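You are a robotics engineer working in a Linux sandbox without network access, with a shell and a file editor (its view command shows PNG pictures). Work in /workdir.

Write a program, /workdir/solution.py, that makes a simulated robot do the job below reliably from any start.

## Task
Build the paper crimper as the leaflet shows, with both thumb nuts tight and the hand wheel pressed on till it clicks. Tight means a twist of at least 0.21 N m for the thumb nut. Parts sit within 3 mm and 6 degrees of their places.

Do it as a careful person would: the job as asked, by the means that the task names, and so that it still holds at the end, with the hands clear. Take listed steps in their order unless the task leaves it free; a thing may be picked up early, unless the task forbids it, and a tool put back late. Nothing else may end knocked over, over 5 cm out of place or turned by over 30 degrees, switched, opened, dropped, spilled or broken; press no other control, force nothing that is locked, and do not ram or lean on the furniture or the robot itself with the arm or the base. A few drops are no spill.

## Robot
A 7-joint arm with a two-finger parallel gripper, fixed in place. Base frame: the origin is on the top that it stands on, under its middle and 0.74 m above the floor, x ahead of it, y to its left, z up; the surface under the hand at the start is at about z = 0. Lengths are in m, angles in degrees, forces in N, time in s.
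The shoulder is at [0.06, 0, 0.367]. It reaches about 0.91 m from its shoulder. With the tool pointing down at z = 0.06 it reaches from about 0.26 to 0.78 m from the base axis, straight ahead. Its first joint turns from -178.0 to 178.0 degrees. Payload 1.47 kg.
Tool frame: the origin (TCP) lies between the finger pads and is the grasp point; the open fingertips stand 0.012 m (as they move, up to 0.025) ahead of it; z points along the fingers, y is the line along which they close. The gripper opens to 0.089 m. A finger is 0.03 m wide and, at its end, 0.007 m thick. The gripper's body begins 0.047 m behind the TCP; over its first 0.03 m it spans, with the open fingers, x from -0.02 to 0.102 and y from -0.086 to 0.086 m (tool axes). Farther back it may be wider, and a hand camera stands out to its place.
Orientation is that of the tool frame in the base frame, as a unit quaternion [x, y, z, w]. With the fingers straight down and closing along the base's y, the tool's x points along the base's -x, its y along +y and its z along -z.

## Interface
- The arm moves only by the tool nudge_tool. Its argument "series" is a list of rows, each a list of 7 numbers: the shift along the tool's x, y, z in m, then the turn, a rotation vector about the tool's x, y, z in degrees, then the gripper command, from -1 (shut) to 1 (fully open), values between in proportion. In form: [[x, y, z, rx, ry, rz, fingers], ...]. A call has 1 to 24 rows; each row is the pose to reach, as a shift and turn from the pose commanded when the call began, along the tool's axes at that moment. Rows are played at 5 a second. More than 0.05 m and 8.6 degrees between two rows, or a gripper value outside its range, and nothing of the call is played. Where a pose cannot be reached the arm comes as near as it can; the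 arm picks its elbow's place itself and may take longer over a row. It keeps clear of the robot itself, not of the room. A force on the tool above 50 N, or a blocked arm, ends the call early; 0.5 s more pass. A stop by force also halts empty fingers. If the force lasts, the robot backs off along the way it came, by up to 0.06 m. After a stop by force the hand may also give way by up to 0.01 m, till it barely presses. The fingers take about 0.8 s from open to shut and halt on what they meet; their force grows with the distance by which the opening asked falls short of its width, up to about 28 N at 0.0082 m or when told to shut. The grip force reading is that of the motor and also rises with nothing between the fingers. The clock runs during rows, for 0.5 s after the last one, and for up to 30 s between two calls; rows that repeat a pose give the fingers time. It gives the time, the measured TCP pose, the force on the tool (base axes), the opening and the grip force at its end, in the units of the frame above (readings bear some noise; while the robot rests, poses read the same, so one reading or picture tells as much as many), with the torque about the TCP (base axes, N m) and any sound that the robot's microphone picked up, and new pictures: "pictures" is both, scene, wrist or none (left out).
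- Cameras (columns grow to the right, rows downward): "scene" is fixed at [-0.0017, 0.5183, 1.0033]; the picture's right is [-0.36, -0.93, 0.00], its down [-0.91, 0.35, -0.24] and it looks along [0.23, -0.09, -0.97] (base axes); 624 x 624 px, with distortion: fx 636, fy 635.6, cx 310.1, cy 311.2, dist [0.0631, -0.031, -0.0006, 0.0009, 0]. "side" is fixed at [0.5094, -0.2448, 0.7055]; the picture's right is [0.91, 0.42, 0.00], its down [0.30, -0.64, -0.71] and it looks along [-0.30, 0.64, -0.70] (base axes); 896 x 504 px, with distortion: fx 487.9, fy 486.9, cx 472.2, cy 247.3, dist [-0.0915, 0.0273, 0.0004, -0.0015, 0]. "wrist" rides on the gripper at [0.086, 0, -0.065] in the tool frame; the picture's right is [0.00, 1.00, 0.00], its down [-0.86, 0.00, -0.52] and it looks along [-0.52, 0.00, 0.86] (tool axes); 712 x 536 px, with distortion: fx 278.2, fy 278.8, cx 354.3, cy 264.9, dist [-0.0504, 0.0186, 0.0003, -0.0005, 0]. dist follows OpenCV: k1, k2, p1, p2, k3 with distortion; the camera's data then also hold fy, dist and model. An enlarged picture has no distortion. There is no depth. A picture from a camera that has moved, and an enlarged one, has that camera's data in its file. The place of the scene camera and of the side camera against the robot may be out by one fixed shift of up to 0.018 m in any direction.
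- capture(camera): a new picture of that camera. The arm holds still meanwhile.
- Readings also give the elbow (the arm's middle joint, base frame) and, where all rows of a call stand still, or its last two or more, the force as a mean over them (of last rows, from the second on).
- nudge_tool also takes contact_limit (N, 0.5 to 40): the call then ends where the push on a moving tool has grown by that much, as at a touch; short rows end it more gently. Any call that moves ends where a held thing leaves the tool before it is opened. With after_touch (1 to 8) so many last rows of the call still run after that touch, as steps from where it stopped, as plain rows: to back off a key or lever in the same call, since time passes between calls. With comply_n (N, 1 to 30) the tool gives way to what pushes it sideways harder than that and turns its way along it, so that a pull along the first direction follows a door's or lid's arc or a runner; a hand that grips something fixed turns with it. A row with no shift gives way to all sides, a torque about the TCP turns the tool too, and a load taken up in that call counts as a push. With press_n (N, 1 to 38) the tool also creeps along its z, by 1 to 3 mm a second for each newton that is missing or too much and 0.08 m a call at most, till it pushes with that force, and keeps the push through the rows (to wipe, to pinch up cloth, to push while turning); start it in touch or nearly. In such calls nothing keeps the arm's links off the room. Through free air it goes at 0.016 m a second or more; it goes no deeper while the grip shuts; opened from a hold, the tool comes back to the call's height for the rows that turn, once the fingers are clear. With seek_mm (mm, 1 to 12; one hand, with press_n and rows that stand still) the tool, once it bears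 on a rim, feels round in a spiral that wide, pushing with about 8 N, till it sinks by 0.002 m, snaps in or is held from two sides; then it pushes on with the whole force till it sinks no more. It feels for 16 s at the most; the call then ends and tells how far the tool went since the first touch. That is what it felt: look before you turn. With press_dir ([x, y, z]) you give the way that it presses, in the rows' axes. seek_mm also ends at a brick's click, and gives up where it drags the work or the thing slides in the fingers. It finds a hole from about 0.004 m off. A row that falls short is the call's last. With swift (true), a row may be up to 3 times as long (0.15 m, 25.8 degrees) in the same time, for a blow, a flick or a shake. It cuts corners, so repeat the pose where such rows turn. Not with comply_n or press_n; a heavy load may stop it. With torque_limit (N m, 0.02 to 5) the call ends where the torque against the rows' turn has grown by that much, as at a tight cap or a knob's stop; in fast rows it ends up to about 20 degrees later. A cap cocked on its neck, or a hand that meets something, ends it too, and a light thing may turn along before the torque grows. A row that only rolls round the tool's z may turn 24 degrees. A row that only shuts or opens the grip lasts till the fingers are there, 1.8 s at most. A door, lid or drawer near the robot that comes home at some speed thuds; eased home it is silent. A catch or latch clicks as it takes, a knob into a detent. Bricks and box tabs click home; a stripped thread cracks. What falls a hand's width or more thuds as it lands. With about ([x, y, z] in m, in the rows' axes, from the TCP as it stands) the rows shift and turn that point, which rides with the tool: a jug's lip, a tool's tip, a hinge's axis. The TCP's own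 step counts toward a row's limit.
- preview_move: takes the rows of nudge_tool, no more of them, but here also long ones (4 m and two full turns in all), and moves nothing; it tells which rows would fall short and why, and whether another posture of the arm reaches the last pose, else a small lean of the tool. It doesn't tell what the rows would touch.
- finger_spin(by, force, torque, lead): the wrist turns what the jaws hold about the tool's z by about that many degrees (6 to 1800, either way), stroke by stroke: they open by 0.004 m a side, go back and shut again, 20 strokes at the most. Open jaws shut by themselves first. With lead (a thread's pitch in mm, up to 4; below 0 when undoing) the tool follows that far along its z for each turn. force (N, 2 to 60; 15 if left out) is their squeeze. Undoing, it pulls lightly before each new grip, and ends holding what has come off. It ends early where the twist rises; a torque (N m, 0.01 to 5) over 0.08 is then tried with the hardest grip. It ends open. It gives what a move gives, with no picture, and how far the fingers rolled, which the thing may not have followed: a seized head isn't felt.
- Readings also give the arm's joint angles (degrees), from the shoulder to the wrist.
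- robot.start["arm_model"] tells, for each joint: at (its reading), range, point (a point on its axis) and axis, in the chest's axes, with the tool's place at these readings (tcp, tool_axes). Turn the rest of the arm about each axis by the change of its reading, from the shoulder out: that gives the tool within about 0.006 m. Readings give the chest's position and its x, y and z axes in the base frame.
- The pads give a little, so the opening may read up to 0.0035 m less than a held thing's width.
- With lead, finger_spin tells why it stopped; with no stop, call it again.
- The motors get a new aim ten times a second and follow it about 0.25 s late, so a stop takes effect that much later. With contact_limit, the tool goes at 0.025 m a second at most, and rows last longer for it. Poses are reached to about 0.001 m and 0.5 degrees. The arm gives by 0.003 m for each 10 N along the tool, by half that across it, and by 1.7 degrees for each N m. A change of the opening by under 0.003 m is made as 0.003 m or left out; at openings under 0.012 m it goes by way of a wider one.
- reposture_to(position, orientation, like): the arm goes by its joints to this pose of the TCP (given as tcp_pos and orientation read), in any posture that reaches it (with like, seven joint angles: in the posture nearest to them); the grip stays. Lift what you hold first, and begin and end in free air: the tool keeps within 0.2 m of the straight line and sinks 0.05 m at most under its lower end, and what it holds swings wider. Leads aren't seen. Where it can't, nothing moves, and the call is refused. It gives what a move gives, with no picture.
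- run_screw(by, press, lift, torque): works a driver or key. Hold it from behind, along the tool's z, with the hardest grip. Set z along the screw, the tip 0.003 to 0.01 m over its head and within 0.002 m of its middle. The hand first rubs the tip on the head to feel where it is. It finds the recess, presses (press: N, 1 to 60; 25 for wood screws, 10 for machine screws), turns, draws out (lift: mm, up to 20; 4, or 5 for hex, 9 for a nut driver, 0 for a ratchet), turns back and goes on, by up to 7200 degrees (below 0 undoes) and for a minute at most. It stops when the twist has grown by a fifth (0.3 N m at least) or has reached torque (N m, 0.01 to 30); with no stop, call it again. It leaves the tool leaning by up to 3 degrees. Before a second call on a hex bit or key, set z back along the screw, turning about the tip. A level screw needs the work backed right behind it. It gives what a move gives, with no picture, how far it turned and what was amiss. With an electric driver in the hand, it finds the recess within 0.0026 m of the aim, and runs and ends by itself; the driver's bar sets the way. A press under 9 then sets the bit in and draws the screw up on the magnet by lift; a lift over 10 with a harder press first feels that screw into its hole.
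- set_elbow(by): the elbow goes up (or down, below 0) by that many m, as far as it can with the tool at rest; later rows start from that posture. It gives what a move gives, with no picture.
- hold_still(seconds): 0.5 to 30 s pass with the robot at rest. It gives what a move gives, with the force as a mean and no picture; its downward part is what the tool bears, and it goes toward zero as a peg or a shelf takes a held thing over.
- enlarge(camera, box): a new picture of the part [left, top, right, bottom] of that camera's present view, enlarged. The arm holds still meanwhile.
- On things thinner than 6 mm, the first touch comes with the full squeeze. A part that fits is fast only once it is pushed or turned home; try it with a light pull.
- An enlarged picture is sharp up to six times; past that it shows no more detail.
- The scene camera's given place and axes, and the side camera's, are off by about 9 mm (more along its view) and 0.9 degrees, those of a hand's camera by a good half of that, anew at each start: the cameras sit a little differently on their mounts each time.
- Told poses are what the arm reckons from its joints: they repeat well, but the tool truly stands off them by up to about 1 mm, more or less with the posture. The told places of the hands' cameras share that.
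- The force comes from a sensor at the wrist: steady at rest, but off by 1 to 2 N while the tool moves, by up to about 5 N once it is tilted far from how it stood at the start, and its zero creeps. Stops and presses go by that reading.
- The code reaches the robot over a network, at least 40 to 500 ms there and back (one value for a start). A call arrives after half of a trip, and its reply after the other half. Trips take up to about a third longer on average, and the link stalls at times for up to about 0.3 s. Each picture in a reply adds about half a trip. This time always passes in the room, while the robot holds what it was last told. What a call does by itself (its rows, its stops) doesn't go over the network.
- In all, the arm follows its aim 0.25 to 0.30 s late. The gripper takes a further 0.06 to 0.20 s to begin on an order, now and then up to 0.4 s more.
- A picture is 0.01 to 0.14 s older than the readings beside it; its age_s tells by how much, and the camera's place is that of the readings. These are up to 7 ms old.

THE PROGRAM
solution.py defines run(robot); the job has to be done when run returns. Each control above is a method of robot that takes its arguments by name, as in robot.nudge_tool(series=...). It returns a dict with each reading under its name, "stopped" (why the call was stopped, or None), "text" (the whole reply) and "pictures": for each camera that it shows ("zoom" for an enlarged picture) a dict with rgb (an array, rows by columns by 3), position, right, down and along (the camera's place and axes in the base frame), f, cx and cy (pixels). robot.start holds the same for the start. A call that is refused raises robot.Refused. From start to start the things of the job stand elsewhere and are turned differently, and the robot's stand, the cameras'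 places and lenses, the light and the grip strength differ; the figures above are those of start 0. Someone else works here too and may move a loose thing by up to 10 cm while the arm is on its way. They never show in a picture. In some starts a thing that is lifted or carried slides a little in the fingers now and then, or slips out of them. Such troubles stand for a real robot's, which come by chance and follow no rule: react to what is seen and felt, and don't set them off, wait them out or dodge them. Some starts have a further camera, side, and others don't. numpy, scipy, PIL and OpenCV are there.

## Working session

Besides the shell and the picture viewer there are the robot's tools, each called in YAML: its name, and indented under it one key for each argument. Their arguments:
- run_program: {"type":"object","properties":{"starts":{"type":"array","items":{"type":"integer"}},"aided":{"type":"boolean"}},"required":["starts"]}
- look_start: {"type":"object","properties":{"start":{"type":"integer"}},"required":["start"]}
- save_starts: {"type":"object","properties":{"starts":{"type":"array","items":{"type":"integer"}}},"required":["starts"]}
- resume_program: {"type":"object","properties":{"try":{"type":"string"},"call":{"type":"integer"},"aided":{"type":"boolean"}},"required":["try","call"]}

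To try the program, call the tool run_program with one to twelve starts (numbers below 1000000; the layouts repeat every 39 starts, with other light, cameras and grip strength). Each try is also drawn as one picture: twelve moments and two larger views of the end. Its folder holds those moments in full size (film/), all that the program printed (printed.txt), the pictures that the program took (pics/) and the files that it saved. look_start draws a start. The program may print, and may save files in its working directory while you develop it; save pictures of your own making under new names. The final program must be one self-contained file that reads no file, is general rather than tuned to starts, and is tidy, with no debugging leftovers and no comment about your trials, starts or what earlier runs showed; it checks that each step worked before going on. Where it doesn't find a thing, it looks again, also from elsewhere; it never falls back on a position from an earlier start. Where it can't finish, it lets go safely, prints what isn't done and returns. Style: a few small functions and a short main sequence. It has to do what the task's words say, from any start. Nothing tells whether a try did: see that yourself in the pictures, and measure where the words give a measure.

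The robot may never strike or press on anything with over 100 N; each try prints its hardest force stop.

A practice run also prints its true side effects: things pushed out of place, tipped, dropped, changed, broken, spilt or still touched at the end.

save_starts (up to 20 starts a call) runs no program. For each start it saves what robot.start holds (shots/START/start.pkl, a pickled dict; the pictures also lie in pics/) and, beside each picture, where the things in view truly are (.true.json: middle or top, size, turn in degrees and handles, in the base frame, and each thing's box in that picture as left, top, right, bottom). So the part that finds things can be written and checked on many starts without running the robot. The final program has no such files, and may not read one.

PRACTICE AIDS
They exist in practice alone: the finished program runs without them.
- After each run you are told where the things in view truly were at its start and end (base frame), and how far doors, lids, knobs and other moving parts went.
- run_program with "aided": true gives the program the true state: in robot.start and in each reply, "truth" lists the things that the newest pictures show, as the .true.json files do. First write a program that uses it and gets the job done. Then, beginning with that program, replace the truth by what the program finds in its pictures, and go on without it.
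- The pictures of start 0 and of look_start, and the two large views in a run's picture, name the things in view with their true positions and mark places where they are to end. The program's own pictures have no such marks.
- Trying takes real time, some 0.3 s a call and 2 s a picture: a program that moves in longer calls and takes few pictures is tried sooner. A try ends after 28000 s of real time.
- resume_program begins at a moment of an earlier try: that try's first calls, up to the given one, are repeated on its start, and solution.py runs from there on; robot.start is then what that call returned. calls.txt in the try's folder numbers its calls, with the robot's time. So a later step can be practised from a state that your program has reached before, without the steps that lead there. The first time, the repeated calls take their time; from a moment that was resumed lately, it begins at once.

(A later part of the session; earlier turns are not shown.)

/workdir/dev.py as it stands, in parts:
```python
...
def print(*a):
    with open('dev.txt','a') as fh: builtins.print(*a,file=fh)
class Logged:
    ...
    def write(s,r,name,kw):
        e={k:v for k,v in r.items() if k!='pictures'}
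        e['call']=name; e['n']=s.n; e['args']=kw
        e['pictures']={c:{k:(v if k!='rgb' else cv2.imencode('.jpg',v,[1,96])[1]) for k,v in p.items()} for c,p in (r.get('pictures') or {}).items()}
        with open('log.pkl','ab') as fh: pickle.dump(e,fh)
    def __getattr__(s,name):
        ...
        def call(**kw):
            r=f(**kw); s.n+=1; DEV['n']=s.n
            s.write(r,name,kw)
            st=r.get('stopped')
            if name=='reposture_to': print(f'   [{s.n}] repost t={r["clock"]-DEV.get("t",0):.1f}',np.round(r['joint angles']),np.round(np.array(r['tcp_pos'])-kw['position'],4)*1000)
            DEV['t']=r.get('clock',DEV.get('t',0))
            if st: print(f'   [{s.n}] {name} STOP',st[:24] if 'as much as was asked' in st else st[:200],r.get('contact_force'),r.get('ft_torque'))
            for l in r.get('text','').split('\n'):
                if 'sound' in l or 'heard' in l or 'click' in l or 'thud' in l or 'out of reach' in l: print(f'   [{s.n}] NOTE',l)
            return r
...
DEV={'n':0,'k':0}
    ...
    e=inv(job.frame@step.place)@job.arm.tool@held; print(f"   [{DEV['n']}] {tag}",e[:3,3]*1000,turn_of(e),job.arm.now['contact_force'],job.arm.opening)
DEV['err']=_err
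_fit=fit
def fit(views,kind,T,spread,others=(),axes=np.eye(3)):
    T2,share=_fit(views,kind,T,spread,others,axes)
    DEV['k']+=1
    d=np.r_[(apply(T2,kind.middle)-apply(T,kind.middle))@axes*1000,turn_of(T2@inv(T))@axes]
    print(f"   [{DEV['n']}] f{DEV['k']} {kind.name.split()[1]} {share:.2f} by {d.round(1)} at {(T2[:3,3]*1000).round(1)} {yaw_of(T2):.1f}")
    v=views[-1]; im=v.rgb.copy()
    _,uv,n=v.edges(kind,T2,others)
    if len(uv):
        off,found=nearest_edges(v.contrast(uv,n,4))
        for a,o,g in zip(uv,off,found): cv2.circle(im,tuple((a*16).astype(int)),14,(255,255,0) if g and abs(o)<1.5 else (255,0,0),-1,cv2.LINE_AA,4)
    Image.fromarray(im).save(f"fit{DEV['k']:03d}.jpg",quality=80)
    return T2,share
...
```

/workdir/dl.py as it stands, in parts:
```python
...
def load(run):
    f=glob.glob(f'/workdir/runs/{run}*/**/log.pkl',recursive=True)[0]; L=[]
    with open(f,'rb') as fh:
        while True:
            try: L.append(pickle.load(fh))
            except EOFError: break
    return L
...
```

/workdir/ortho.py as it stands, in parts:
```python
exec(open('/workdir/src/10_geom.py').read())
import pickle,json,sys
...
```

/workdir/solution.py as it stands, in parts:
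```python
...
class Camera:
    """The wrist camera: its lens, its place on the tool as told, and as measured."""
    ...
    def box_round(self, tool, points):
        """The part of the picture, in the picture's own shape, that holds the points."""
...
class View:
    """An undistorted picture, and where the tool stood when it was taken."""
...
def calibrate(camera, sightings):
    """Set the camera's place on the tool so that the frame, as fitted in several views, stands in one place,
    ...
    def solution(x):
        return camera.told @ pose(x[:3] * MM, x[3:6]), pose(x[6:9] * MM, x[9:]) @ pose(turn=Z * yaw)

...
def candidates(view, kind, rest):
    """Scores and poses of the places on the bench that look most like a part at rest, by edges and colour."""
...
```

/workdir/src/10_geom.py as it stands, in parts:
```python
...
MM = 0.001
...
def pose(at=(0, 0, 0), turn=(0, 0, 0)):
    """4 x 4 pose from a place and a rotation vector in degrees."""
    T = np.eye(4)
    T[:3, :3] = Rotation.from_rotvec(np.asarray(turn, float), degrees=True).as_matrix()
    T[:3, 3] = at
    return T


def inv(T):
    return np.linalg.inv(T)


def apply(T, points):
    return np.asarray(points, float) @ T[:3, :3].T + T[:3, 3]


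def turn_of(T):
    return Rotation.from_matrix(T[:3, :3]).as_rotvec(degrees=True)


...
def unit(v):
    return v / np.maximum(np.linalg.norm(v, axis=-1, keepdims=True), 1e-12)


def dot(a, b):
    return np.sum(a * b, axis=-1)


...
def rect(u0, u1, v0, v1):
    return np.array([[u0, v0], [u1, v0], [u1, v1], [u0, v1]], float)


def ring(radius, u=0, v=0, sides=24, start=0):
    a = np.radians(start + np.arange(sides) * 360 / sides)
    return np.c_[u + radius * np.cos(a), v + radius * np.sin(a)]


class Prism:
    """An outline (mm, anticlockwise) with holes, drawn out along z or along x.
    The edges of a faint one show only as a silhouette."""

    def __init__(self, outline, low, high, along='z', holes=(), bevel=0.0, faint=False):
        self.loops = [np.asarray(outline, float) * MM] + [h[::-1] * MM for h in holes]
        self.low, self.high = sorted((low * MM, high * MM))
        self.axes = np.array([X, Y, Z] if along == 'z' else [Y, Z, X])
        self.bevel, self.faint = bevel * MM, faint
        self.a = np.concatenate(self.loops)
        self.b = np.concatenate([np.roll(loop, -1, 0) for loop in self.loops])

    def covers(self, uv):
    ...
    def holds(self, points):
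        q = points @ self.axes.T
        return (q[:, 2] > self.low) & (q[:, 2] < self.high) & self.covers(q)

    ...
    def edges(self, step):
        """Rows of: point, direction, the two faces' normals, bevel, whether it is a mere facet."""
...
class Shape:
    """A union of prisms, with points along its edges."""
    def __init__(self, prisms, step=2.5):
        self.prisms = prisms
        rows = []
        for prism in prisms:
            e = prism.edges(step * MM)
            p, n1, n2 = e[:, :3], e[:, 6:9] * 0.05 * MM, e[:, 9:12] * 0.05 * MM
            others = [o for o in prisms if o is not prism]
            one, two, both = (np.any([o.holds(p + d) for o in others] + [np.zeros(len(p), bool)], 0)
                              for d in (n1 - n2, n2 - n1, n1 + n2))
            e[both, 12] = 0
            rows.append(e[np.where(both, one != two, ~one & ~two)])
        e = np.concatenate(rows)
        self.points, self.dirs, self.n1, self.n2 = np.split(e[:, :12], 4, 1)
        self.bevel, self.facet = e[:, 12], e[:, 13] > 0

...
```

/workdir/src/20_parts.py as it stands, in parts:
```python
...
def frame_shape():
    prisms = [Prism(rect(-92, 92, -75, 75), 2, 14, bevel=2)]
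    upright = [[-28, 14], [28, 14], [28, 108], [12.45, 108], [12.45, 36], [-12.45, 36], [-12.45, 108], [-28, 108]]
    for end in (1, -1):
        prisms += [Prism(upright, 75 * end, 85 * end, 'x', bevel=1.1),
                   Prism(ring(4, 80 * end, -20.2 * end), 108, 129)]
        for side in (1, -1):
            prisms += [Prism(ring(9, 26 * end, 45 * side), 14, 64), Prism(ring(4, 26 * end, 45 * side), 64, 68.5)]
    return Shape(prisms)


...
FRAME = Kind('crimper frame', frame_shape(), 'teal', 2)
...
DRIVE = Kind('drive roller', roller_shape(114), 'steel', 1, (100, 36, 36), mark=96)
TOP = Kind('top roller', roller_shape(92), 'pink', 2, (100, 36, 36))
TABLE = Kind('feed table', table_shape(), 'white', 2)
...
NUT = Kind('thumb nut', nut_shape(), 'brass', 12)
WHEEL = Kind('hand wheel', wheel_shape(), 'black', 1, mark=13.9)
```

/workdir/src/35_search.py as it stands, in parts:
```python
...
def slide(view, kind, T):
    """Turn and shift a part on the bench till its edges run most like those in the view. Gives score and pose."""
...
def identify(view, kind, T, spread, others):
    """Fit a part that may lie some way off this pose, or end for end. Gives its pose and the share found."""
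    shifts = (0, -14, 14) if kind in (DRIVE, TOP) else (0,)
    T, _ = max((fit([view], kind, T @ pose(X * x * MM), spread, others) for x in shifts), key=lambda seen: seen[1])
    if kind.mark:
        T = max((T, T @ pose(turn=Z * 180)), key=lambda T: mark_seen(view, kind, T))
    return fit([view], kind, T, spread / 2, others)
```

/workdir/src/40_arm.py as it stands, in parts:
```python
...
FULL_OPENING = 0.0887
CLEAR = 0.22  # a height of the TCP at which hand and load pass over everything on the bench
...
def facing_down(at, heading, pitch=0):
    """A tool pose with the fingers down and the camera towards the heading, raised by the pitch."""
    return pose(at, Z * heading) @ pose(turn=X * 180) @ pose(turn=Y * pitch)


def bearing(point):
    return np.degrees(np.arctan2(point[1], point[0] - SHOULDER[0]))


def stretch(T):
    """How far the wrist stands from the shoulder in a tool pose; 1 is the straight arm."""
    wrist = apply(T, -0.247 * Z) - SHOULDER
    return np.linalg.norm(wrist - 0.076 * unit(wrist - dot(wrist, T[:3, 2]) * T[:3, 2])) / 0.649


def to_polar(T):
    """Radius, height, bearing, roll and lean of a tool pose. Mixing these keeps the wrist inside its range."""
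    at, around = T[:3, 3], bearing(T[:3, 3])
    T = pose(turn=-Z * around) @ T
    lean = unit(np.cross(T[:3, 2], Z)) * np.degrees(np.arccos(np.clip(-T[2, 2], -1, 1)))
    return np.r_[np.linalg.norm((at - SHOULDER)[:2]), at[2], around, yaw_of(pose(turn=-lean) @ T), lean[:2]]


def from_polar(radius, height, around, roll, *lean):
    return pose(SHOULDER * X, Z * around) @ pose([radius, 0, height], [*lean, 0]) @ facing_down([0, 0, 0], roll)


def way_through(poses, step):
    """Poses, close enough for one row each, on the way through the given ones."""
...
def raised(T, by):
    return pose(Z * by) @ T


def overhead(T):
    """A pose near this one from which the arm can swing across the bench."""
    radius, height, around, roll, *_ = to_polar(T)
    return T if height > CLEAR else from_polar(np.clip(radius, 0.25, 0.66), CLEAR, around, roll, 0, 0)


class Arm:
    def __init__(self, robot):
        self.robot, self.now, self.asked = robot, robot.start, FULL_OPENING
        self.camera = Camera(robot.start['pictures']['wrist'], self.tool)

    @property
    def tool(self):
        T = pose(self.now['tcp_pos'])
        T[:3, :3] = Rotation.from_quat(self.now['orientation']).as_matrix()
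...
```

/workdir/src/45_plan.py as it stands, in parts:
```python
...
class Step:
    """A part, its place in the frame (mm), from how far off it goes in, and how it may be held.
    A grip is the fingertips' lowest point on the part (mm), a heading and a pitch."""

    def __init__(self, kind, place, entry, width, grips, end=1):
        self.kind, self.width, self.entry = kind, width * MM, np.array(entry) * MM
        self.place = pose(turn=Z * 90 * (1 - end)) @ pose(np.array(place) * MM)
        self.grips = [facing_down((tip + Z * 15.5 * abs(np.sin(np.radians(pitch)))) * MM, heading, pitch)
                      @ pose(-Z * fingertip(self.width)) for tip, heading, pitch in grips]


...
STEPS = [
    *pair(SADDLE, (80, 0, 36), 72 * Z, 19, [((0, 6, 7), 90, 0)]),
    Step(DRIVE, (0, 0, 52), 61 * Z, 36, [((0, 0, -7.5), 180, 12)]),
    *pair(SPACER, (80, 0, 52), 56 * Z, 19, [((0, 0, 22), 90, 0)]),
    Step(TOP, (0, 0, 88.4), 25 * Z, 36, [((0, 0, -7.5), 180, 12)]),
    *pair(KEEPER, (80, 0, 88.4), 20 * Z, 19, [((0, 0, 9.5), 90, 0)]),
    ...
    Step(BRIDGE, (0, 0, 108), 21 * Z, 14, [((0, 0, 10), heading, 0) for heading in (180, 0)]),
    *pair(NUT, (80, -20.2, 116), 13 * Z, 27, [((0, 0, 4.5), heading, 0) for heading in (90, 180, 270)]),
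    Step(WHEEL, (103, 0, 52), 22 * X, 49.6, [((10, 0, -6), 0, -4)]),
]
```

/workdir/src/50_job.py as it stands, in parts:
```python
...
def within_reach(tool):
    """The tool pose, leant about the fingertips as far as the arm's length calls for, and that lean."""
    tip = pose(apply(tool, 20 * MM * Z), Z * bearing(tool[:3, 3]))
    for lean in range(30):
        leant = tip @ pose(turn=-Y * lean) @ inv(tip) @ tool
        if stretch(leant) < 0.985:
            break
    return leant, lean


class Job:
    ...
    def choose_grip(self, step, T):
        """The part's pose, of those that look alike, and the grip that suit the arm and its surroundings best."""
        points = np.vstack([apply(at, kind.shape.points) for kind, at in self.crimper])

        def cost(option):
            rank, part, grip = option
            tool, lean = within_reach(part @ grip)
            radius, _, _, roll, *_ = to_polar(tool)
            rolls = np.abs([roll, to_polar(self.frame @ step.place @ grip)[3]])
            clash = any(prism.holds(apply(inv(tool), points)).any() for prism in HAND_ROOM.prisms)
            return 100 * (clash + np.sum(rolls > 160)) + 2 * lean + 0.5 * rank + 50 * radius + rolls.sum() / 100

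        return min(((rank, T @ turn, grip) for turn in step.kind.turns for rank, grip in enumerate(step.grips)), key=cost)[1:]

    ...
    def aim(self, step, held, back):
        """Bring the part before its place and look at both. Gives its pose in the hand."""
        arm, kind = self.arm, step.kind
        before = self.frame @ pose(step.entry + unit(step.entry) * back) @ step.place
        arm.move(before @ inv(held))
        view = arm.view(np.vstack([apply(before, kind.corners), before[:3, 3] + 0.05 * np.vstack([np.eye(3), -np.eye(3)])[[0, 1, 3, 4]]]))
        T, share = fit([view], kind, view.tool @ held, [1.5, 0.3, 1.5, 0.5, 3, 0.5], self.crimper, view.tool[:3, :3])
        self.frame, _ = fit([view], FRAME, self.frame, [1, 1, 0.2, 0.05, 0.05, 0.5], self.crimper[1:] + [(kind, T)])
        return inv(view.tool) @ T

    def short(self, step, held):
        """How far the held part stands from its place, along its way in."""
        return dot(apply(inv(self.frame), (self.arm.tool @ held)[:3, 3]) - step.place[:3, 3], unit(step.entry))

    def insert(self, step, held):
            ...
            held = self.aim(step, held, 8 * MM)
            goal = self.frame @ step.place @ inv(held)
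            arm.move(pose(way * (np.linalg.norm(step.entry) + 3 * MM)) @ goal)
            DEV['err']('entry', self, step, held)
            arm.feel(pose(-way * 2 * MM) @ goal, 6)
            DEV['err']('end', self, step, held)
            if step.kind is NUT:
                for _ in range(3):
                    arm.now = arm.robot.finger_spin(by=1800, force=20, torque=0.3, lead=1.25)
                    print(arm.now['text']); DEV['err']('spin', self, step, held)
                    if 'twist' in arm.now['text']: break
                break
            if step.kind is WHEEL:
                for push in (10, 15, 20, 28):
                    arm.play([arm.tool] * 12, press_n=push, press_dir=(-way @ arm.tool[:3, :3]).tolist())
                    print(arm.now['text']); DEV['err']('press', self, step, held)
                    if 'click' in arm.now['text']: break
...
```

```bash
cd /workdir; python3 - <<'E'
s=open('src/10_geom.py').read()
s=s.replace('''    The edges of a faint one show only as a silhouette."""

    def __init__(self, outline, low, high, along='z', holes=(), bevel=0.0, faint=False):''','''    The edges of a faint one show only as a silhouette; step is the gap between the points on its edges."""

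    def __init__(self, outline, low, high, along='z', holes=(), bevel=0.0, faint=False, step=None):''')
s=s.replace("self.bevel, self.faint = bevel * MM, faint","self.bevel, self.faint, self.step = bevel * MM, faint, step")
s=s.replace("e = prism.edges(step * MM)","e = prism.edges((prism.step or step) * MM)")
open('src/10_geom.py','w').write(s)
s=open('src/20_parts.py').read()
s=s.replace("Prism(ring(4, 80 * end, -20.2 * end), 108, 129)]","Prism(ring(4, 80 * end, -20.2 * end, sides=36), 108, 129, step=0.8)]")
open('src/20_parts.py','w').write(s)

s=open('src/40_arm.py').read()
s=s[:s.index('class Arm:')]+'''class Mishap(Exception):
    """Something went wrong, and the step has to be begun anew."""


class Slip(Mishap):
    """The part has left the fingers."""


class Arm:
    def __init__(self, robot):
        self.robot, self.now, self.asked, self.load = robot, robot.start, FULL_OPENING, None
        self.camera = Camera(robot.start['pictures']['wrist'], self.tool)

    @property
    def tool(self):
        T = pose(self.now['tcp_pos'])
        T[:3, :3] = Rotation.from_quat(self.now['orientation']).as_matrix()
        return T

    @property
    def opening(self):
        return self.now['opening']

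    def call(self, control, **arguments):
        """Work a control, and notice if the load is gone. Tells whether nothing stopped the arm."""
        try:
            self.now = getattr(self.robot, control)(**arguments)
        except self.robot.Refused as refusal:
            raise Mishap(f'the robot refused: {refusal}') from None
        if self.load and self.opening < self.load.width / 2:
            self.load = None
            raise Slip('it slipped out of the fingers')
        return not self.now['stopped'] and 'out of reach' not in self.now['text']

    def play(self, poses, **options):
        """Go through the poses. Tells whether nothing stopped the arm."""
        start, fingers = self.tool, float(np.clip(2 * self.asked / FULL_OPENING - 1, -1, 1))
        for i in range(0, len(poses), 24):
            steps = [inv(start) @ T for T in poses[i:i + 24]]
            rows = [[*step[:3, 3].tolist(), *turn_of(step).tolist(), fingers] for step in steps]
            if not self.call('nudge_tool', series=rows, **options):
                return False
            start = start @ steps[-1]
        return True

    def move(self, goal):
        """Go to the goal through free air, and come to rest."""
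        if not self.play(way_through([self.tool, goal], 0.04) + [goal] * 2) and self.now['stopped']:
            raise Mishap('the arm was stopped on its way')

    def travel(self, goal):
        """Go up, across with the elbow upright, and down to the goal."""
        above = overhead(goal)
        if self.tool[2, 3] < CLEAR - 0.01:
            self.move(overhead(self.tool))
        _, _, around, roll, *_ = to_polar(above)
        if not self.call('reposture_to', position=above[:3, 3].tolist(), like=[around, 10, 0, 120, 0, 55, -roll],
                         orientation=Rotation.from_matrix(above[:3, :3]).as_quat().tolist()):
            raise Mishap('the arm was stopped on its way')
        self.move(goal)

    def feel(self, goal, limit, pace=2.5 * MM):
        """Creep to the goal, but stop at a push of the limit. Tells whether it got there."""
        return self.play(way_through([self.tool, goal], pace) + [goal], contact_limit=limit)

    def set_fingers(self, opening):
        self.asked, self.load = opening, None
        self.play([self.tool] * 4)

    def enlarge(self, box):
        picture = self.robot.enlarge(camera='wrist', box=box)['pictures']['zoom']
        return View(self.camera, picture, self.now['tcp_pos'], self.opening)

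    def view(self, points):
        """An enlarged wrist picture of the points."""
        return self.enlarge(self.camera.box_round(self.tool, points))
'''
open('src/40_arm.py','w').write(s)
E
cat > src/50_bench.py <<'E'


# ---------------------------------------------------------------- the bench

SURE = 0.6  # the share of a part's edges that must be found where it is taken to be


def look_outs(offset):
    """Tool poses from which the camera sees the near and the far part of the bench, all the way round."""
    rings = [(0.34, 0), (0.44, -35)]
    return [from_polar(radius, 0.33, around + offset, 0, 0, lean) for i, around in enumerate(range(85, -56, -35))
            for radius, lean in rings[::(-1) ** i]]


def bench_spread(kind):
    """How far off a part on the bench may be from where it was sighted (mm, degrees). A table may lie tilted."""
    return np.array([5, 5, 5, 8, 8, 6] if kind is TABLE else [5, 5, 2, 0.5, 0.5, 6])


class Bench:
    """What is known of the bench: the frame's pose, the steps done, and the views from the look-outs."""

    def __init__(self, arm):
        self.arm, self.frame, self.done, self.survey = arm, None, [], {}

    def parts(self, frame):
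        return [(step.kind, frame @ step.place) for step in self.done]

    @property
    def crimper(self):
        return [] if self.frame is None else [(FRAME, self.frame)] + self.parts(self.frame)

    def in_crimper(self, T):
        return self.frame is not None and (np.abs(apply(inv(self.frame), T[:3, 3])[:2]) < [0.095, 0.078]).all()

    def look_round(self, look_out):
        self.arm.asked = 0 if self.arm.load else FULL_OPENING
        self.arm.travel(look_out)
        view = self.arm.enlarge([110, 0, 602, 325])
        self.survey[look_out.tobytes()] = look_out, view
        return view

    def sightings(self, view, kind):
        """Scores and poses of what looks like this kind in a view, the best first."""
        return [(score, T) for score, T in candidates(view, kind, 0) if kind is FRAME or not self.in_crimper(T)]

    def examine(self, kind, T):
        """Look closely at a place where a part may be. Gives its pose there, or None."""
        view = self.arm.view(apply(T, np.vstack([kind.corners, kind.corners * [-1, 1, 1]]) * 1.2))
        T, share = identify(view, kind, T, bench_spread(kind), self.parts(T) if kind is FRAME else self.crimper)
        return T if share > SURE else None

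    def find(self, kind):
        """Go to the most promising look-outs, and then to new ones, till a part of this kind is found."""
        def promise(seen):
            return max((score for score, _ in self.sightings(seen[1], kind)), default=0)

        for offset in [None] * bool(self.survey) + [0, 17]:
            for look_out in [] if offset is None else look_outs(offset):
                self.look_round(look_out)
            for look_out, _ in sorted(self.survey.values(), key=promise, reverse=True)[:5]:
                view = self.look_round(look_out)
                slid = [(score, *slide(view, kind, T)) for score, T in self.sightings(view, kind)[:3] if score > 0.55]
                for _, _, T in sorted(slid, key=lambda s: -s[0] - 2 * s[1])[:2]:
                    T = self.examine(kind, T)
                    if T is not None:
                        return T
        raise Mishap('it is nowhere to be seen')

    def measure_frame(self):
        """Find the frame, and use it to measure where the camera sits on the hand."""
        T, sightings = self.find(FRAME), []
        for roll, pitch in ((-120, 15), (-40, -10), (40, 20), (120, 0)):
            self.arm.travel(facing_down(apply(T, 0.09 * Z), bearing(T[:3, 3]) + roll, pitch) @ pose(-0.15 * Z))
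            view = self.arm.view(apply(T, FRAME.corners))
            seen, share = fit([view], FRAME, T, [10, 10, 10, 0.5, 0.5, 2])
            sightings += [(view, seen)] * int(share > SURE)
        if len(sightings) < 3:
            raise Mishap('the frame is not clear to see')
        frame, worst = calibrate(self.arm.camera, sightings)
        print('calibration', worst)
        if worst > 12:
            raise Mishap('the frame has moved')
        self.frame = min((frame @ turn for turn in FRAME.turns), key=lambda T: np.cross(T[:3, 3], T[:3, 0])[2])

    def follow_frame(self, view, spread, also=()):
        """Correct the frame's pose by a view. Tells whether the frame was seen."""
        T, share = fit([view], FRAME, self.frame, [spread, spread, 0.2, 0.05, 0.05, spread / 2],
                       self.parts(self.frame) + list(also))
        if share > SURE - 0.1:
            self.frame = T
        return share > SURE - 0.1

    def sight_frame(self, tool, held):
        """Look for the frame from above a tool pose, then from beside it, then all over the bench."""
        for aside in (0, 0.12):
            self.arm.travel(pose(aside * self.frame[:3, 1]) @ overhead(tool))
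            view = self.arm.view(apply(self.frame, FRAME.corners))
            if self.follow_frame(view, 4, [(self.arm.load.kind, view.tool @ held)]):
                return
        T = self.find(FRAME)
        self.frame = max((T @ turn for turn in FRAME.turns), key=lambda T: T[:3, 0] @ self.frame[:3, 0])
        self.sight_frame(tool, held)

    def sits(self, step):
        """Look from up to three sides whether a part sits in its place."""
        kind, T = step.kind, self.frame @ step.place
        for roll in (None, -100, 100):
            if roll:
                self.arm.travel(facing_down(T[:3, 3], bearing(T[:3, 3]) + roll, 15) @ pose(-0.11 * Z))
            view = self.arm.view(np.vstack([apply(T, kind.corners * 1.3), around(T)]))
            self.follow_frame(view, 1.5, [(kind, T)])
            T = self.frame @ step.place
            seen, share = fit([view], kind, T, [1.5] * 5 + [8 if kind is NUT else 1.5], self.crimper)
            off = inv(T) @ seen
            print('RESULT', kind.name, off[:3, 3] * 1000, turn_of(off), round(share, 2))
            if share > SURE + 0.05 and np.linalg.norm(off[:3, 3]) < 2.2 * MM and off[2, 2] > np.cos(np.radians(4)):
                return True
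        return False


def around(T):
    """Points round a place, for a view that shows some of its surroundings."""
    return T[:3, 3] + 0.05 * np.array([X, Y, -X, -Y])
E
cat > src/55_job.py <<'E'


# ---------------------------------------------------------------- picking

HAND_ROOM = Shape([Prism(rect(-26, 26, -80, 80), -120, -42), Prism(rect(20, 106, -22, 22), -100, -44),
                   Prism(rect(-72, -20, -45, 45), -150, -84), Prism(rect(-20, 20, -55, 55), -42, -8)], step=50)


def within_reach(tool):
    """The tool pose, leant about the fingertips as far as the arm's length calls for, and that lean."""
    tip = pose(apply(tool, 20 * MM * Z), Z * bearing(tool[:3, 3]))
    for lean in range(30):
        leant = tip @ pose(turn=-Y * lean) @ inv(tip) @ tool
        if stretch(leant) < 0.985:
            break
    return leant, lean


def drawn_back(tool, by):
    return within_reach(within_reach(tool)[0] @ pose(-by * Z))[0]


def choose_grip(bench, step, T):
    """The part's pose, of those that look alike, and the grip that suit the arm and its surroundings best."""
    points = np.vstack([apply(at, kind.shape.points) for kind, at in bench.crimper])
    turns = step.kind.turns
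    if step.kind in (DRIVE, TOP) and to_polar(T @ step.grips[0])[0] < 0.2:
        turns = [turn @ pose(turn=X * roll) for turn in turns for roll in (-20, 20)]

    def cost(option):
        rank, part, grip = option
        tool, lean = within_reach(part @ grip)
        rolls = np.abs([to_polar(tool)[3], to_polar(bench.frame @ step.place @ grip)[3]])
        clash = any(prism.holds(apply(inv(tool), points)).any() for prism in HAND_ROOM.prisms)
        cramped = abs(to_polar(tool @ pose(-0.1 * Z))[0] - 0.45)
        return 100 * (clash + np.sum(rolls > 160)) + 2 * lean + 0.5 * rank + 50 * cramped + rolls.sum() / 100

    return min(((rank, T @ turn, grip) for turn in turns for rank, grip in enumerate(step.grips)), key=cost)[1:]


def grasp(bench, step, T, grip):
    """Come down on a part, looking before and after, and shut the fingers on it. Gives its pose in the hand."""
    arm, kind = bench.arm, step.kind
    spread = bench_spread(kind) / 2
    arm.asked = step.width + 14 * MM
    arm.travel(drawn_back(T @ grip, 0.07))
    views = [arm.view(apply(T, kind.corners * 1.3))]
    T, share = identify(views[0], kind, T, spread, bench.crimper)
    if share < SURE or (inv(arm.tool) @ T @ grip)[0, 0] < 0.8:
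        raise Mishap('it is not where it was seen')
    arm.move(drawn_back(T @ grip, 0.05))
    for _ in range(3):
        if not arm.feel(drawn_back(T @ grip, 0), 5, 4 * MM):
            raise Mishap('the fingers met something')
        views.append(arm.view(apply(T, kind.corners * 1.3)))
        seen, share = fit(views[-1:], kind, T, spread, bench.crimper)
        if share < SURE - 0.05:
            raise Mishap('it is not where it was seen')
        still = np.linalg.norm((seen - T)[:3, 3]) < 3 * MM
        T = fit(views, kind, seen, spread / 2, bench.crimper)[0] if still else seen
        if np.linalg.norm((drawn_back(T @ grip, 0) - arm.tool)[:3, 3]) < 2.5 * MM:
            break
    arm.set_fingers(0)
    if abs(arm.opening - step.width) > 3.5 * MM:
        raise Mishap('the fingers did not close on it')
    arm.load = step
    off = inv(arm.tool) @ T @ grip
    return pose(off[:3, 3] * [1, 0, 1], turn_of(off) * Y) @ inv(grip)


def pick(bench, step):
    """Find a part and lift it. Gives its pose in the hand."""
    held = grasp(bench, step, *choose_grip(bench, step, bench.find(step.kind)))
    bench.arm.move(within_reach(raised(bench.arm.tool, 0.06))[0])
    return held


def let_go(arm):
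    """Open the fingers a little, draw them up, and open them fully."""
    arm.set_fingers(max(arm.asked, arm.opening + 10 * MM) if arm.asked < FULL_OPENING / 2 + 20 * MM else arm.asked)
    arm.move(within_reach(raised(arm.tool, max(0.04, 0.165 - arm.tool[2, 3])))[0])
    arm.asked = FULL_OPENING
    arm.move(within_reach(raised(arm.tool, 0.03))[0])


# ---------------------------------------------------------------- fitting

NUDGES = np.array([(0, 0), (0, 0.8), (0, -0.8), (0.8, 0), (-0.8, 0), *ring(1.5, sides=7)]) * MM


def in_hand(bench, step, held, view):
    """The part's pose in the hand as a view shows it; it may have slid since it was last seen."""
    tried = [fit([view], step.kind, view.tool @ held, [slid, 0.3, slid, 0.5, 2 * slid, 0.5], bench.crimper, view.tool[:3, :3])
             for slid in (1.5, 5)]
    T, share = tried[int(tried[1][1] > tried[0][1] + 0.08)]
    return inv(view.tool) @ T if share > SURE - 0.15 else held


def tool_at(bench, step, held, short, nudge=(0, 0)):
    """The tool pose that holds the part so far short of its place, and nudged across its way."""
    way = unit(step.entry)
    return bench.frame @ pose(short * way + nudge[0] * np.cross(Y, way) + nudge[1] * Y) @ step.place @ inv(held)


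def short_of(bench, step, held):
    """How far the held part stands from its place, along its way in."""
    return dot(apply(inv(bench.frame), (bench.arm.tool @ held)[:3, 3]) - step.place[:3, 3], unit(step.entry))


def aim(bench, step, held):
    """Bring the part before its place and look at both. Gives its pose in the hand."""
    arm = bench.arm
    arm.move(tool_at(bench, step, held, np.linalg.norm(step.entry) + 12 * MM))
    T = arm.tool @ held
    view = arm.view(np.vstack([apply(T, step.kind.corners * 1.2), around(T)]))
    held = in_hand(bench, step, held, view)
    bench.follow_frame(view, 1, [(step.kind, view.tool @ held)])
    return held


def put_in(bench, step, held):
    """Carry the part to the crimper and feel it into its place. Gives its pose in the hand."""
    arm, entry = bench.arm, np.linalg.norm(step.entry)
    bench.sight_frame(tool_at(bench, step, held, entry + 12 * MM), held)
    held = in_hand(bench, step, held, arm.view(apply(arm.tool @ held, step.kind.corners * 1.5)))
    arm.move(overhead(tool_at(bench, step, held, entry + 12 * MM)))
    for i, nudge in enumerate(NUDGES):
        if i % 4 == 0:
            held, short = aim(bench, step, held), entry + 1 * MM
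        arm.move(tool_at(bench, step, held, short + 2 * MM, nudge))
        DEV['err']('entry', bench, step, held)
        for left, pace in ((4 * MM, 2.5 * MM), (-0.7 * MM, 1 * MM)):
            if short > step.free + left and not arm.feel(tool_at(bench, step, held, step.free + left, nudge), 7, pace):
                break
        short = short_of(bench, step, held)
        DEV['err']('end', bench, step, held)
        if short < step.free + 1.5 * MM:
            return held
        arm.move(pose(bench.frame[:3, :3] @ unit(step.entry) * 2 * MM) @ arm.tool)
    raise Mishap('it would not go in')


def tighten(bench, step, held):
    """Spin a nut down its stud till it is tight."""
    arm = bench.arm
    arm.load, arm.asked = None, step.width + 12 * MM
    for _ in range(6):
        arm.call('finger_spin', by=1800, force=20, torque=0.3, lead=1.25)
        DEV['err']('spin', bench, step, held)
        if 'twist' in (arm.now['stopped'] or '') and short_of(bench, step, held) < 2.5 * MM:
            return
    raise Mishap('it would not come tight')


def press_on(bench, step, held):
    arm = bench.arm
    for down in (0, 2.5, 5):
        f0 = bench.frame.copy()
        for k in range(14):
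            short = short_of(bench, step, held)
            arm.play([tool_at(bench, step, held, short - 2 * MM - k * 0.3 * MM, (down * MM, 0))] * 3)
            view = arm.view(apply(bench.frame, FRAME.corners))
            bench.follow_frame(view, 2, [(step.kind, view.tool @ held)])
            DEV['err'](f'press {down}', bench, step, held)
            print('     frame moved', (inv(f0) @ bench.frame)[:3, 3] * 1000, bench.frame[:3, :3].T @ arm.now['mean force'])
            if 'click' in arm.now['text']:
                print(arm.now['text'][-200:])
                return
            if np.linalg.norm((f0 - bench.frame)[:3, 3]) > 4 * MM or np.linalg.norm(arm.now['mean force']) > 40:
                break


def do(bench, step):
    """Carry out one step of the leaflet, and see that it worked."""
    held = put_in(bench, step, pick(bench, step))
    if step.kind is NUT:
        tighten(bench, step, held)
    if step.kind is WHEEL:
        press_on(bench, step, held)
    let_go(bench.arm)
    if not bench.sits(step):
        print('NOT SEEN IN PLACE')
    bench.done.append(step)


def persist(arm, action, *arguments):
    """Try an action a few times. Gives the last trouble, or None when it worked."""
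    for _ in range(5):
        try:
            return action(*arguments)
        except Mishap as mishap:
            trouble = mishap
            print('MISHAP', mishap)
            if arm.load:
                break
            let_go(arm)
    return trouble


def run(robot):
    bench = Bench(Arm(robot))
    persist(bench.arm, bench.measure_frame)
    for step in STEPS:
        DEV['state'](bench, step)
        trouble = persist(bench.arm, do, bench, step)
        if trouble:
            DEV['say'](f'Not done: the {step.kind.name}, as {trouble}, and all that follows it.')
            break
    bench.arm.travel(look_outs(0)[0])
E
rm src/50_job.py
python3 - <<'E'
s=open('/workdir/src/45_plan.py').read()
s=s.replace('''    """A part, its place in the frame (mm), from how far off it goes in, and how it may be held.
    A grip is the fingertips' lowest point on the part (mm), a heading and a pitch."""

    def __init__(self, kind, place, entry, width, grips, end=1):
        self.kind, self.width, self.entry = kind, width * MM, np.array(entry) * MM''','''    """A part, its place in the frame, from how far off it goes in, its width and how it may be held,
    and how far short of its place it slides freely (mm). A grip is the fingertips' lowest point on the part,
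    a heading and a pitch."""

    def __init__(self, kind, place, entry, width, grips, free=0, end=1):
        self.kind, self.width, self.entry, self.free = kind, width * MM, np.array(entry) * MM, free * MM''')
s=s.replace("for heading in (90, 180, 270)]),","for heading in (90, 180, 270)], 8.3),").replace("0, -4)]),","0, -4)], 15),")
open('/workdir/src/45_plan.py','w').write(s)
s=open('/workdir/dev.py').read()
s=s.replace("DEV['err']=_err\n","""DEV['err']=_err
DEV['say']=lambda t:(builtins.print(t),print(t))
def _state(bench,step):
    print(f"== STEP {len(bench.done)} {step.kind.name} after call {DEV['n']} t={bench.arm.now['clock']}")
    pickle.dump((bench.arm.camera.mount,bench.frame,len(bench.done)),open(f"state{len(bench.done)}.pkl",'wb'))
DEV['state']=_state
""")
s=s.replace("    v=views[-1]; im=v.rgb.copy()\n","    if DEV.get('last')==(DEV['n'],kind): DEV['k']-=1\n    DEV['last']=(DEV['n'],kind)\n    v=views[-1]; im=v.rgb.copy()\n")
s=s.replace("""f"fit{DEV['k']:03d}.jpg\"""","""f"fit{DEV['n']:03d}{kind.name.split()[1]}.jpg\"""")
s=s.replace(""" f{DEV['k']} {kind""",""" f {kind""")
s=s.replace("            if name=='reposture_to': print(","            if name=='reposture_to' and r['clock']-DEV.get('t',0)>9: print(")
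open('/workdir/dev.py','w').write(s)
E
cat src/*.py dev.py > solution.py; python3 -m pyflakes solution.py 2>/dev/null | head; python3 -c "
exec(open('solution.py').read())"; sed -i 's/\[1-5\]\*/[1-5]*/' dv.py
```

```text
(no output)
```

```bash
cd /workdir; python3 - <<'E'
s=open('src/55_job.py').read()
s=s.replace("arm.set_fingers(max(arm.asked, arm.opening + 10 * MM) if arm.asked < FULL_OPENING / 2 + 20 * MM else arm.asked)","arm.set_fingers(arm.opening + 9 * MM)")
s=s.replace("around(T)","surroundings(T)")
open('src/55_job.py','w').write(s)
s=open('src/50_bench.py').read()
s=s.replace("around(T)","surroundings(T)")
open('src/50_bench.py','w').write(s)
E
cat src/*.py dev.py > solution.py; python3 - <<'E'
import ast,builtins
src=open('/workdir/solution.py').read(); t=ast.parse(src)
names={n.id for n in ast.walk(t) if isinstance(n,ast.Name) and isinstance(n.ctx,ast.Store)}|{n.name for n in ast.walk(t) if isinstance(n,(ast.FunctionDef,ast.ClassDef))}|{a.arg for n in ast.walk(t) if isinstance(n,ast.arguments) for a in n.args+[x for x in (n.vararg,n.kwarg) if x]}|{(a.asname or a.name) for n in ast.walk(t) if isinstance(n,(ast.Import,ast.ImportFrom)) for a in n.names}|{n.name for n in ast.walk(t) if isinstance(n,ast.ExceptHandler)}
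print({n.id for n in ast.walk(t) if isinstance(n,ast.Name)}-names-set(dir(builtins)))
E
```

```text
set()
```

run_program:
  starts: [53,70,40,44]
  aided: true

```text
start 53: the program ran to its end; ended at 391 s after 212 calls; force stops 0; side effects: crimper idler is still touched; picture: runs/017_start53/film.png
truly, at the start (base frame, m): crimper frame middle [0.263, 0.241, 0.065], turned -90.0 degrees; brass saddle middle [0.2, 0.53, 0.012], turned -90.0 degrees; brass saddle middle [0.27, 0.41, 0.012], turned -90.0 degrees; white spacer middle [0.27, 0.59, 0.022], turned -90.0 degrees; white spacer middle [0.27, 0.47, 0.022], turned -90.0 degrees; black keeper middle [0.2, 0.41, 0.013], turned -90.0 degrees; black keeper middle [0.2, 0.59, 0.013], turned -90.0 degrees; drive roller middle [0.202, -0.019, 0.022], turned 179.0 degrees; top roller middle [0.275, -0.009, 0.022], turned 179.0 degrees; feed table middle [0.124, 0.499, 0.017], turned -63.0 degrees; feed table middle [0.381, 0.496, 0.022], turned -88.0 degrees; crimper bridge middle [0.362, 0.012, 0.018], turned -91.0 degrees; thumb nut middle [0.27, 0.53, 0.012], turned 180.0 degrees; thumb nut middle [0.2, 0.47, 0.012], turned 180.0 degrees; hand wheel middle [0.358, -0.119, 0.029], turned 179.0 degrees; bearing tray middle [0.28, 0.5, 0.006], turned -90.0 degrees
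truly, at the end (base frame, m): crimper frame middle [0.263, 0.241, 0.065], turned -90.0 degrees; brass saddle middle [0.262, 0.16, 0.044], turned -90.0 degrees; brass saddle middle [0.263, 0.321, 0.044], turned 90.0 degrees; white spacer middle [0.262, 0.161, 0.07], turned -90.0 degrees; white spacer middle [0.263, 0.321, 0.07], turned 90.0 degrees; black keeper middle [0.2, 0.41, 0.013], turned -90.0 degrees; black keeper middle [0.2, 0.59, 0.013], turned -90.0 degrees; drive roller middle [0.263, 0.23, 0.052], turned 180.0 degrees; top roller middle [0.31, -0.016, 0.2], turned 178.0 degrees; feed table middle [0.124, 0.499, 0.017], turned -63.0 degrees; feed table middle [0.381, 0.496, 0.022], turned -88.0 degrees; crimper bridge middle [0.362, 0.012, 0.018], turned -91.0 degrees; thumb nut middle [0.27, 0.53, 0.012], turned 180.0 degrees; thumb nut middle [0.2, 0.47, 0.012], turned 180.0 degrees; hand wheel middle [0.358, -0.119, 0.029], turned 179.0 degrees; roller tray middle [0.286, -0.017, 0.01], turned -91.0 degrees
Not done: the top roller, as the robot refused: it found no way there; nothing moved, and all that follows it.
above[:3, :3]).as_quat().tolist()):
                     ^^^^^^^^^^^^^^^^^^^^^^^^^^^^^^^^^^^^^^^^^^^^^^^^^^^^^^^^^^^^^^^^^^^
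  File "solution.py", line 613, in call
    raise Mishap(f'the robot refused: {refusal}') from None
<run_path>.Mishap: the robot refused: it found no way there; nothing moved

start 70: the program ran to its end; ended at 1206 s after 511 calls; force stops 0; side effects: none; picture: runs/017_start70/film.png
truly, at the start (base frame, m): crimper frame middle [0.407, 0.089, 0.065], turned -138.0 degrees; brass saddle middle [0.587, 0.304, 0.012], turned -135.0 degrees; brass saddle middle [0.552, 0.17, 0.012], turned -135.0 degrees; white spacer middle [0.679, 0.297, 0.022], turned -135.0 degrees; white spacer middle [0.594, 0.212, 0.022], turned -135.0 degrees; black keeper middle [0.502, 0.219, 0.013], turned -135.0 degrees; black keeper middle [0.629, 0.346, 0.013], turned -135.0 degrees; drive roller middle [0.201, -0.083, 0.022], turned 135.0 degrees; top roller middle [0.261, -0.127, 0.022], turned 135.0 degrees; feed table middle [0.764, 0.219, 0.022], turned 114.0 degrees; feed table middle [0.662, 0.165, 0.022], turned 71.0 degrees; crimper bridge middle [0.337, -0.172, 0.018], turned -135.0 degrees; thumb nut middle [0.636, 0.255, 0.012], turned 135.0 degrees; thumb nut middle [0.544, 0.262, 0.012], turned 135.0 degrees; hand wheel middle [0.244, -0.263, 0.029], turned 135.0 degrees; crimper leaflet middle [0.643, -0.137, 0.133], turned -139.0 degrees
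truly, at the end (base frame, m): crimper frame middle [0.407, 0.089, 0.065], turned -137.0 degrees; brass saddle middle [0.349, 0.035, 0.044], turned -137.0 degrees; brass saddle middle [0.467, 0.143, 0.044], turned 42.0 degrees; white spacer middle [0.467, 0.143, 0.07], turned 43.0 degrees; white spacer middle [0.348, 0.035, 0.07], turned -138.0 degrees; black keeper middle [0.466, 0.144, 0.098], turned 42.0 degrees; black keeper middle [0.348, 0.035, 0.098], turned -137.0 degrees; drive roller middle [0.4, 0.081, 0.052], turned 132.0 degrees; top roller middle [0.408, 0.09, 0.088], turned -48.0 degrees; feed table middle [0.437, 0.056, 0.074], turned 43.0 degrees; feed table middle [0.376, 0.122, 0.074], turned -137.0 degrees; crimper bridge middle [0.407, 0.09, 0.122], turned -137.0 degrees; thumb nut middle [0.335, 0.05, 0.123], turned 39.0 degrees; thumb nut middle [0.48, 0.129, 0.123], turned -142.0 degrees; hand wheel middle [0.244, -0.264, 0.029], turned 135.0 degrees
truly, parts that move: brown carton front bottom flap turns from 90 (shut) to 0 (open) degrees: 0 at the start, 0 to 0 on the way, 0 at the end
Not done: the hand wheel, as it is not where it was seen, and all that follows it.

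start 40: the program ran to its end; ended at 2018 s after 971 calls; force stops 1, the hardest at 51 N; side effects: none; picture: runs/017_start40/film.png
truly, at the start (base frame, m): crimper frame middle [0.234, 0.351, 0.065], turned -93.0 degrees; brass saddle middle [0.2, 0.63, 0.012], turned -90.0 degrees; brass saddle middle [0.27, 0.51, 0.012], turned -90.0 degrees; white spacer middle [0.27, 0.69, 0.022], turned -90.0 degrees; white spacer middle [0.27, 0.57, 0.022], turned -90.0 degrees; black keeper middle [0.2, 0.51, 0.013], turned -90.0 degrees; black keeper middle [0.2, 0.69, 0.013], turned -90.0 degrees; drive roller middle [0.192, 0.085, 0.022], turned -179.0 degrees; top roller middle [0.265, 0.097, 0.022], turned -179.0 degrees; feed table middle [0.363, 0.683, 0.022], turned -56.0 degrees; feed table middle [0.368, 0.319, 0.01], turned 78.0 degrees; crimper bridge middle [0.35, 0.121, 0.018], turned -89.0 degrees; thumb nut middle [0.27, 0.63, 0.012], turned 180.0 degrees; thumb nut middle [0.2, 0.57, 0.012], turned 180.0 degrees; hand wheel middle [0.351, -0.009, 0.029], turned -179.0 degrees; bearing tray middle [0.28, 0.6, 0.006], turned -90.0 degrees
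truly, at the end (base frame, m): crimper frame middle [0.24, 0.418, 0.065], turned -95.0 degrees; brass saddle middle [0.247, 0.498, 0.044], turned 85.0 degrees; brass saddle middle [0.234, 0.338, 0.044], turned -95.0 degrees; white spacer middle [0.234, 0.338, 0.07], turned -95.0 degrees; white spacer middle [0.247, 0.498, 0.07], turned 85.0 degrees; black keeper middle [0.234, 0.338, 0.098], turned -95.0 degrees; black keeper middle [0.247, 0.498, 0.098], turned 85.0 degrees; drive roller middle [0.24, 0.408, 0.052], turned 176.0 degrees; top roller middle [0.24, 0.419, 0.088], turned -5.0 degrees; feed table middle [0.196, 0.422, 0.074], turned 85.0 degrees; feed table middle [0.284, 0.415, 0.074], turned -95.0 degrees; crimper bridge middle [0.241, 0.418, 0.122], turned -94.0 degrees; thumb nut middle [0.267, 0.496, 0.123], turned -96.0 degrees; thumb nut middle [0.213, 0.34, 0.123], turned 61.0 degrees; hand wheel middle [0.232, 0.31, 0.052], turned 176.0 degrees

start 44: the program ran to its end; ended at 1187 s after 496 calls; force stops 0; side effects: crimper wheel is still touched; crimper nut0 is still touched; picture: runs/017_start44/film.png
truly, at the start (base frame, m): crimper frame middle [0.229, 0.249, 0.065], turned -94.0 degrees; brass saddle middle [0.2, 0.53, 0.012], turned -90.0 degrees; brass saddle middle [0.27, 0.41, 0.012], turned -90.0 degrees; white spacer middle [0.27, 0.59, 0.022], turned -90.0 degrees; white spacer middle [0.27, 0.47, 0.022], turned -90.0 degrees; black keeper middle [0.2, 0.41, 0.013], turned -90.0 degrees; black keeper middle [0.2, 0.59, 0.013], turned -90.0 degrees; drive roller middle [0.205, -0.011, 0.022], turned 179.0 degrees; top roller middle [0.278, -0.001, 0.022], turned 179.0 degrees; feed table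 middle [0.159, 0.662, 0.017], turned -16.0 degrees; feed table middle [0.398, 0.577, 0.022], turned 71.0 degrees; crimper bridge middle [0.365, 0.019, 0.018], turned -91.0 degrees; thumb nut middle [0.27, 0.53, 0.012], turned 180.0 degrees; thumb nut middle [0.2, 0.47, 0.012], turned 180.0 degrees; hand wheel middle [0.36, -0.112, 0.029], turned 179.0 degrees; bearing tray middle [0.28, 0.5, 0.006], turned -90.0 degrees
truly, at the end (base frame, m): crimper frame middle [0.229, 0.259, 0.065], turned -95.0 degrees; brass saddle middle [0.223, 0.179, 0.044], turned -95.0 degrees; brass saddle middle [0.235, 0.339, 0.044], turned 85.0 degrees; white spacer middle [0.223, 0.179, 0.07], turned -94.0 degrees; white spacer middle [0.235, 0.339, 0.07], turned 85.0 degrees; black keeper middle [0.235, 0.338, 0.098], turned 85.0 degrees; black keeper middle [0.223, 0.179, 0.098], turned -94.0 degrees; drive roller middle [0.229, 0.249, 0.052], turned 175.0 degrees; top roller middle [0.229, 0.258, 0.088], turned -5.0 degrees; feed table middle [0.184, 0.262, 0.074], turned 86.0 degrees; feed table middle [0.273, 0.255, 0.074], turned 85.0 degrees; crimper bridge middle [0.229, 0.259, 0.122], turned -94.0 degrees; thumb nut middle [0.202, 0.181, 0.123], turned 83.0 degrees; thumb nut middle [0.256, 0.337, 0.123], turned -95.0 degrees; hand wheel middle [0.221, 0.151, 0.052], turned 175.0 degrees; roller tray middle [0.288, -0.009, 0.01], turned -91.0 degrees
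^
  File "solution.py", line 980, in press_on
    print('     frame moved', (inv(f0) @ bench.frame)[:3, 3] * 1000, bench.frame[:3, :3].T @ arm.now['mean force'])
                                                                                             ~~~~~~~^^^^^^^^^^^^^^
KeyError: 'mean force'
```

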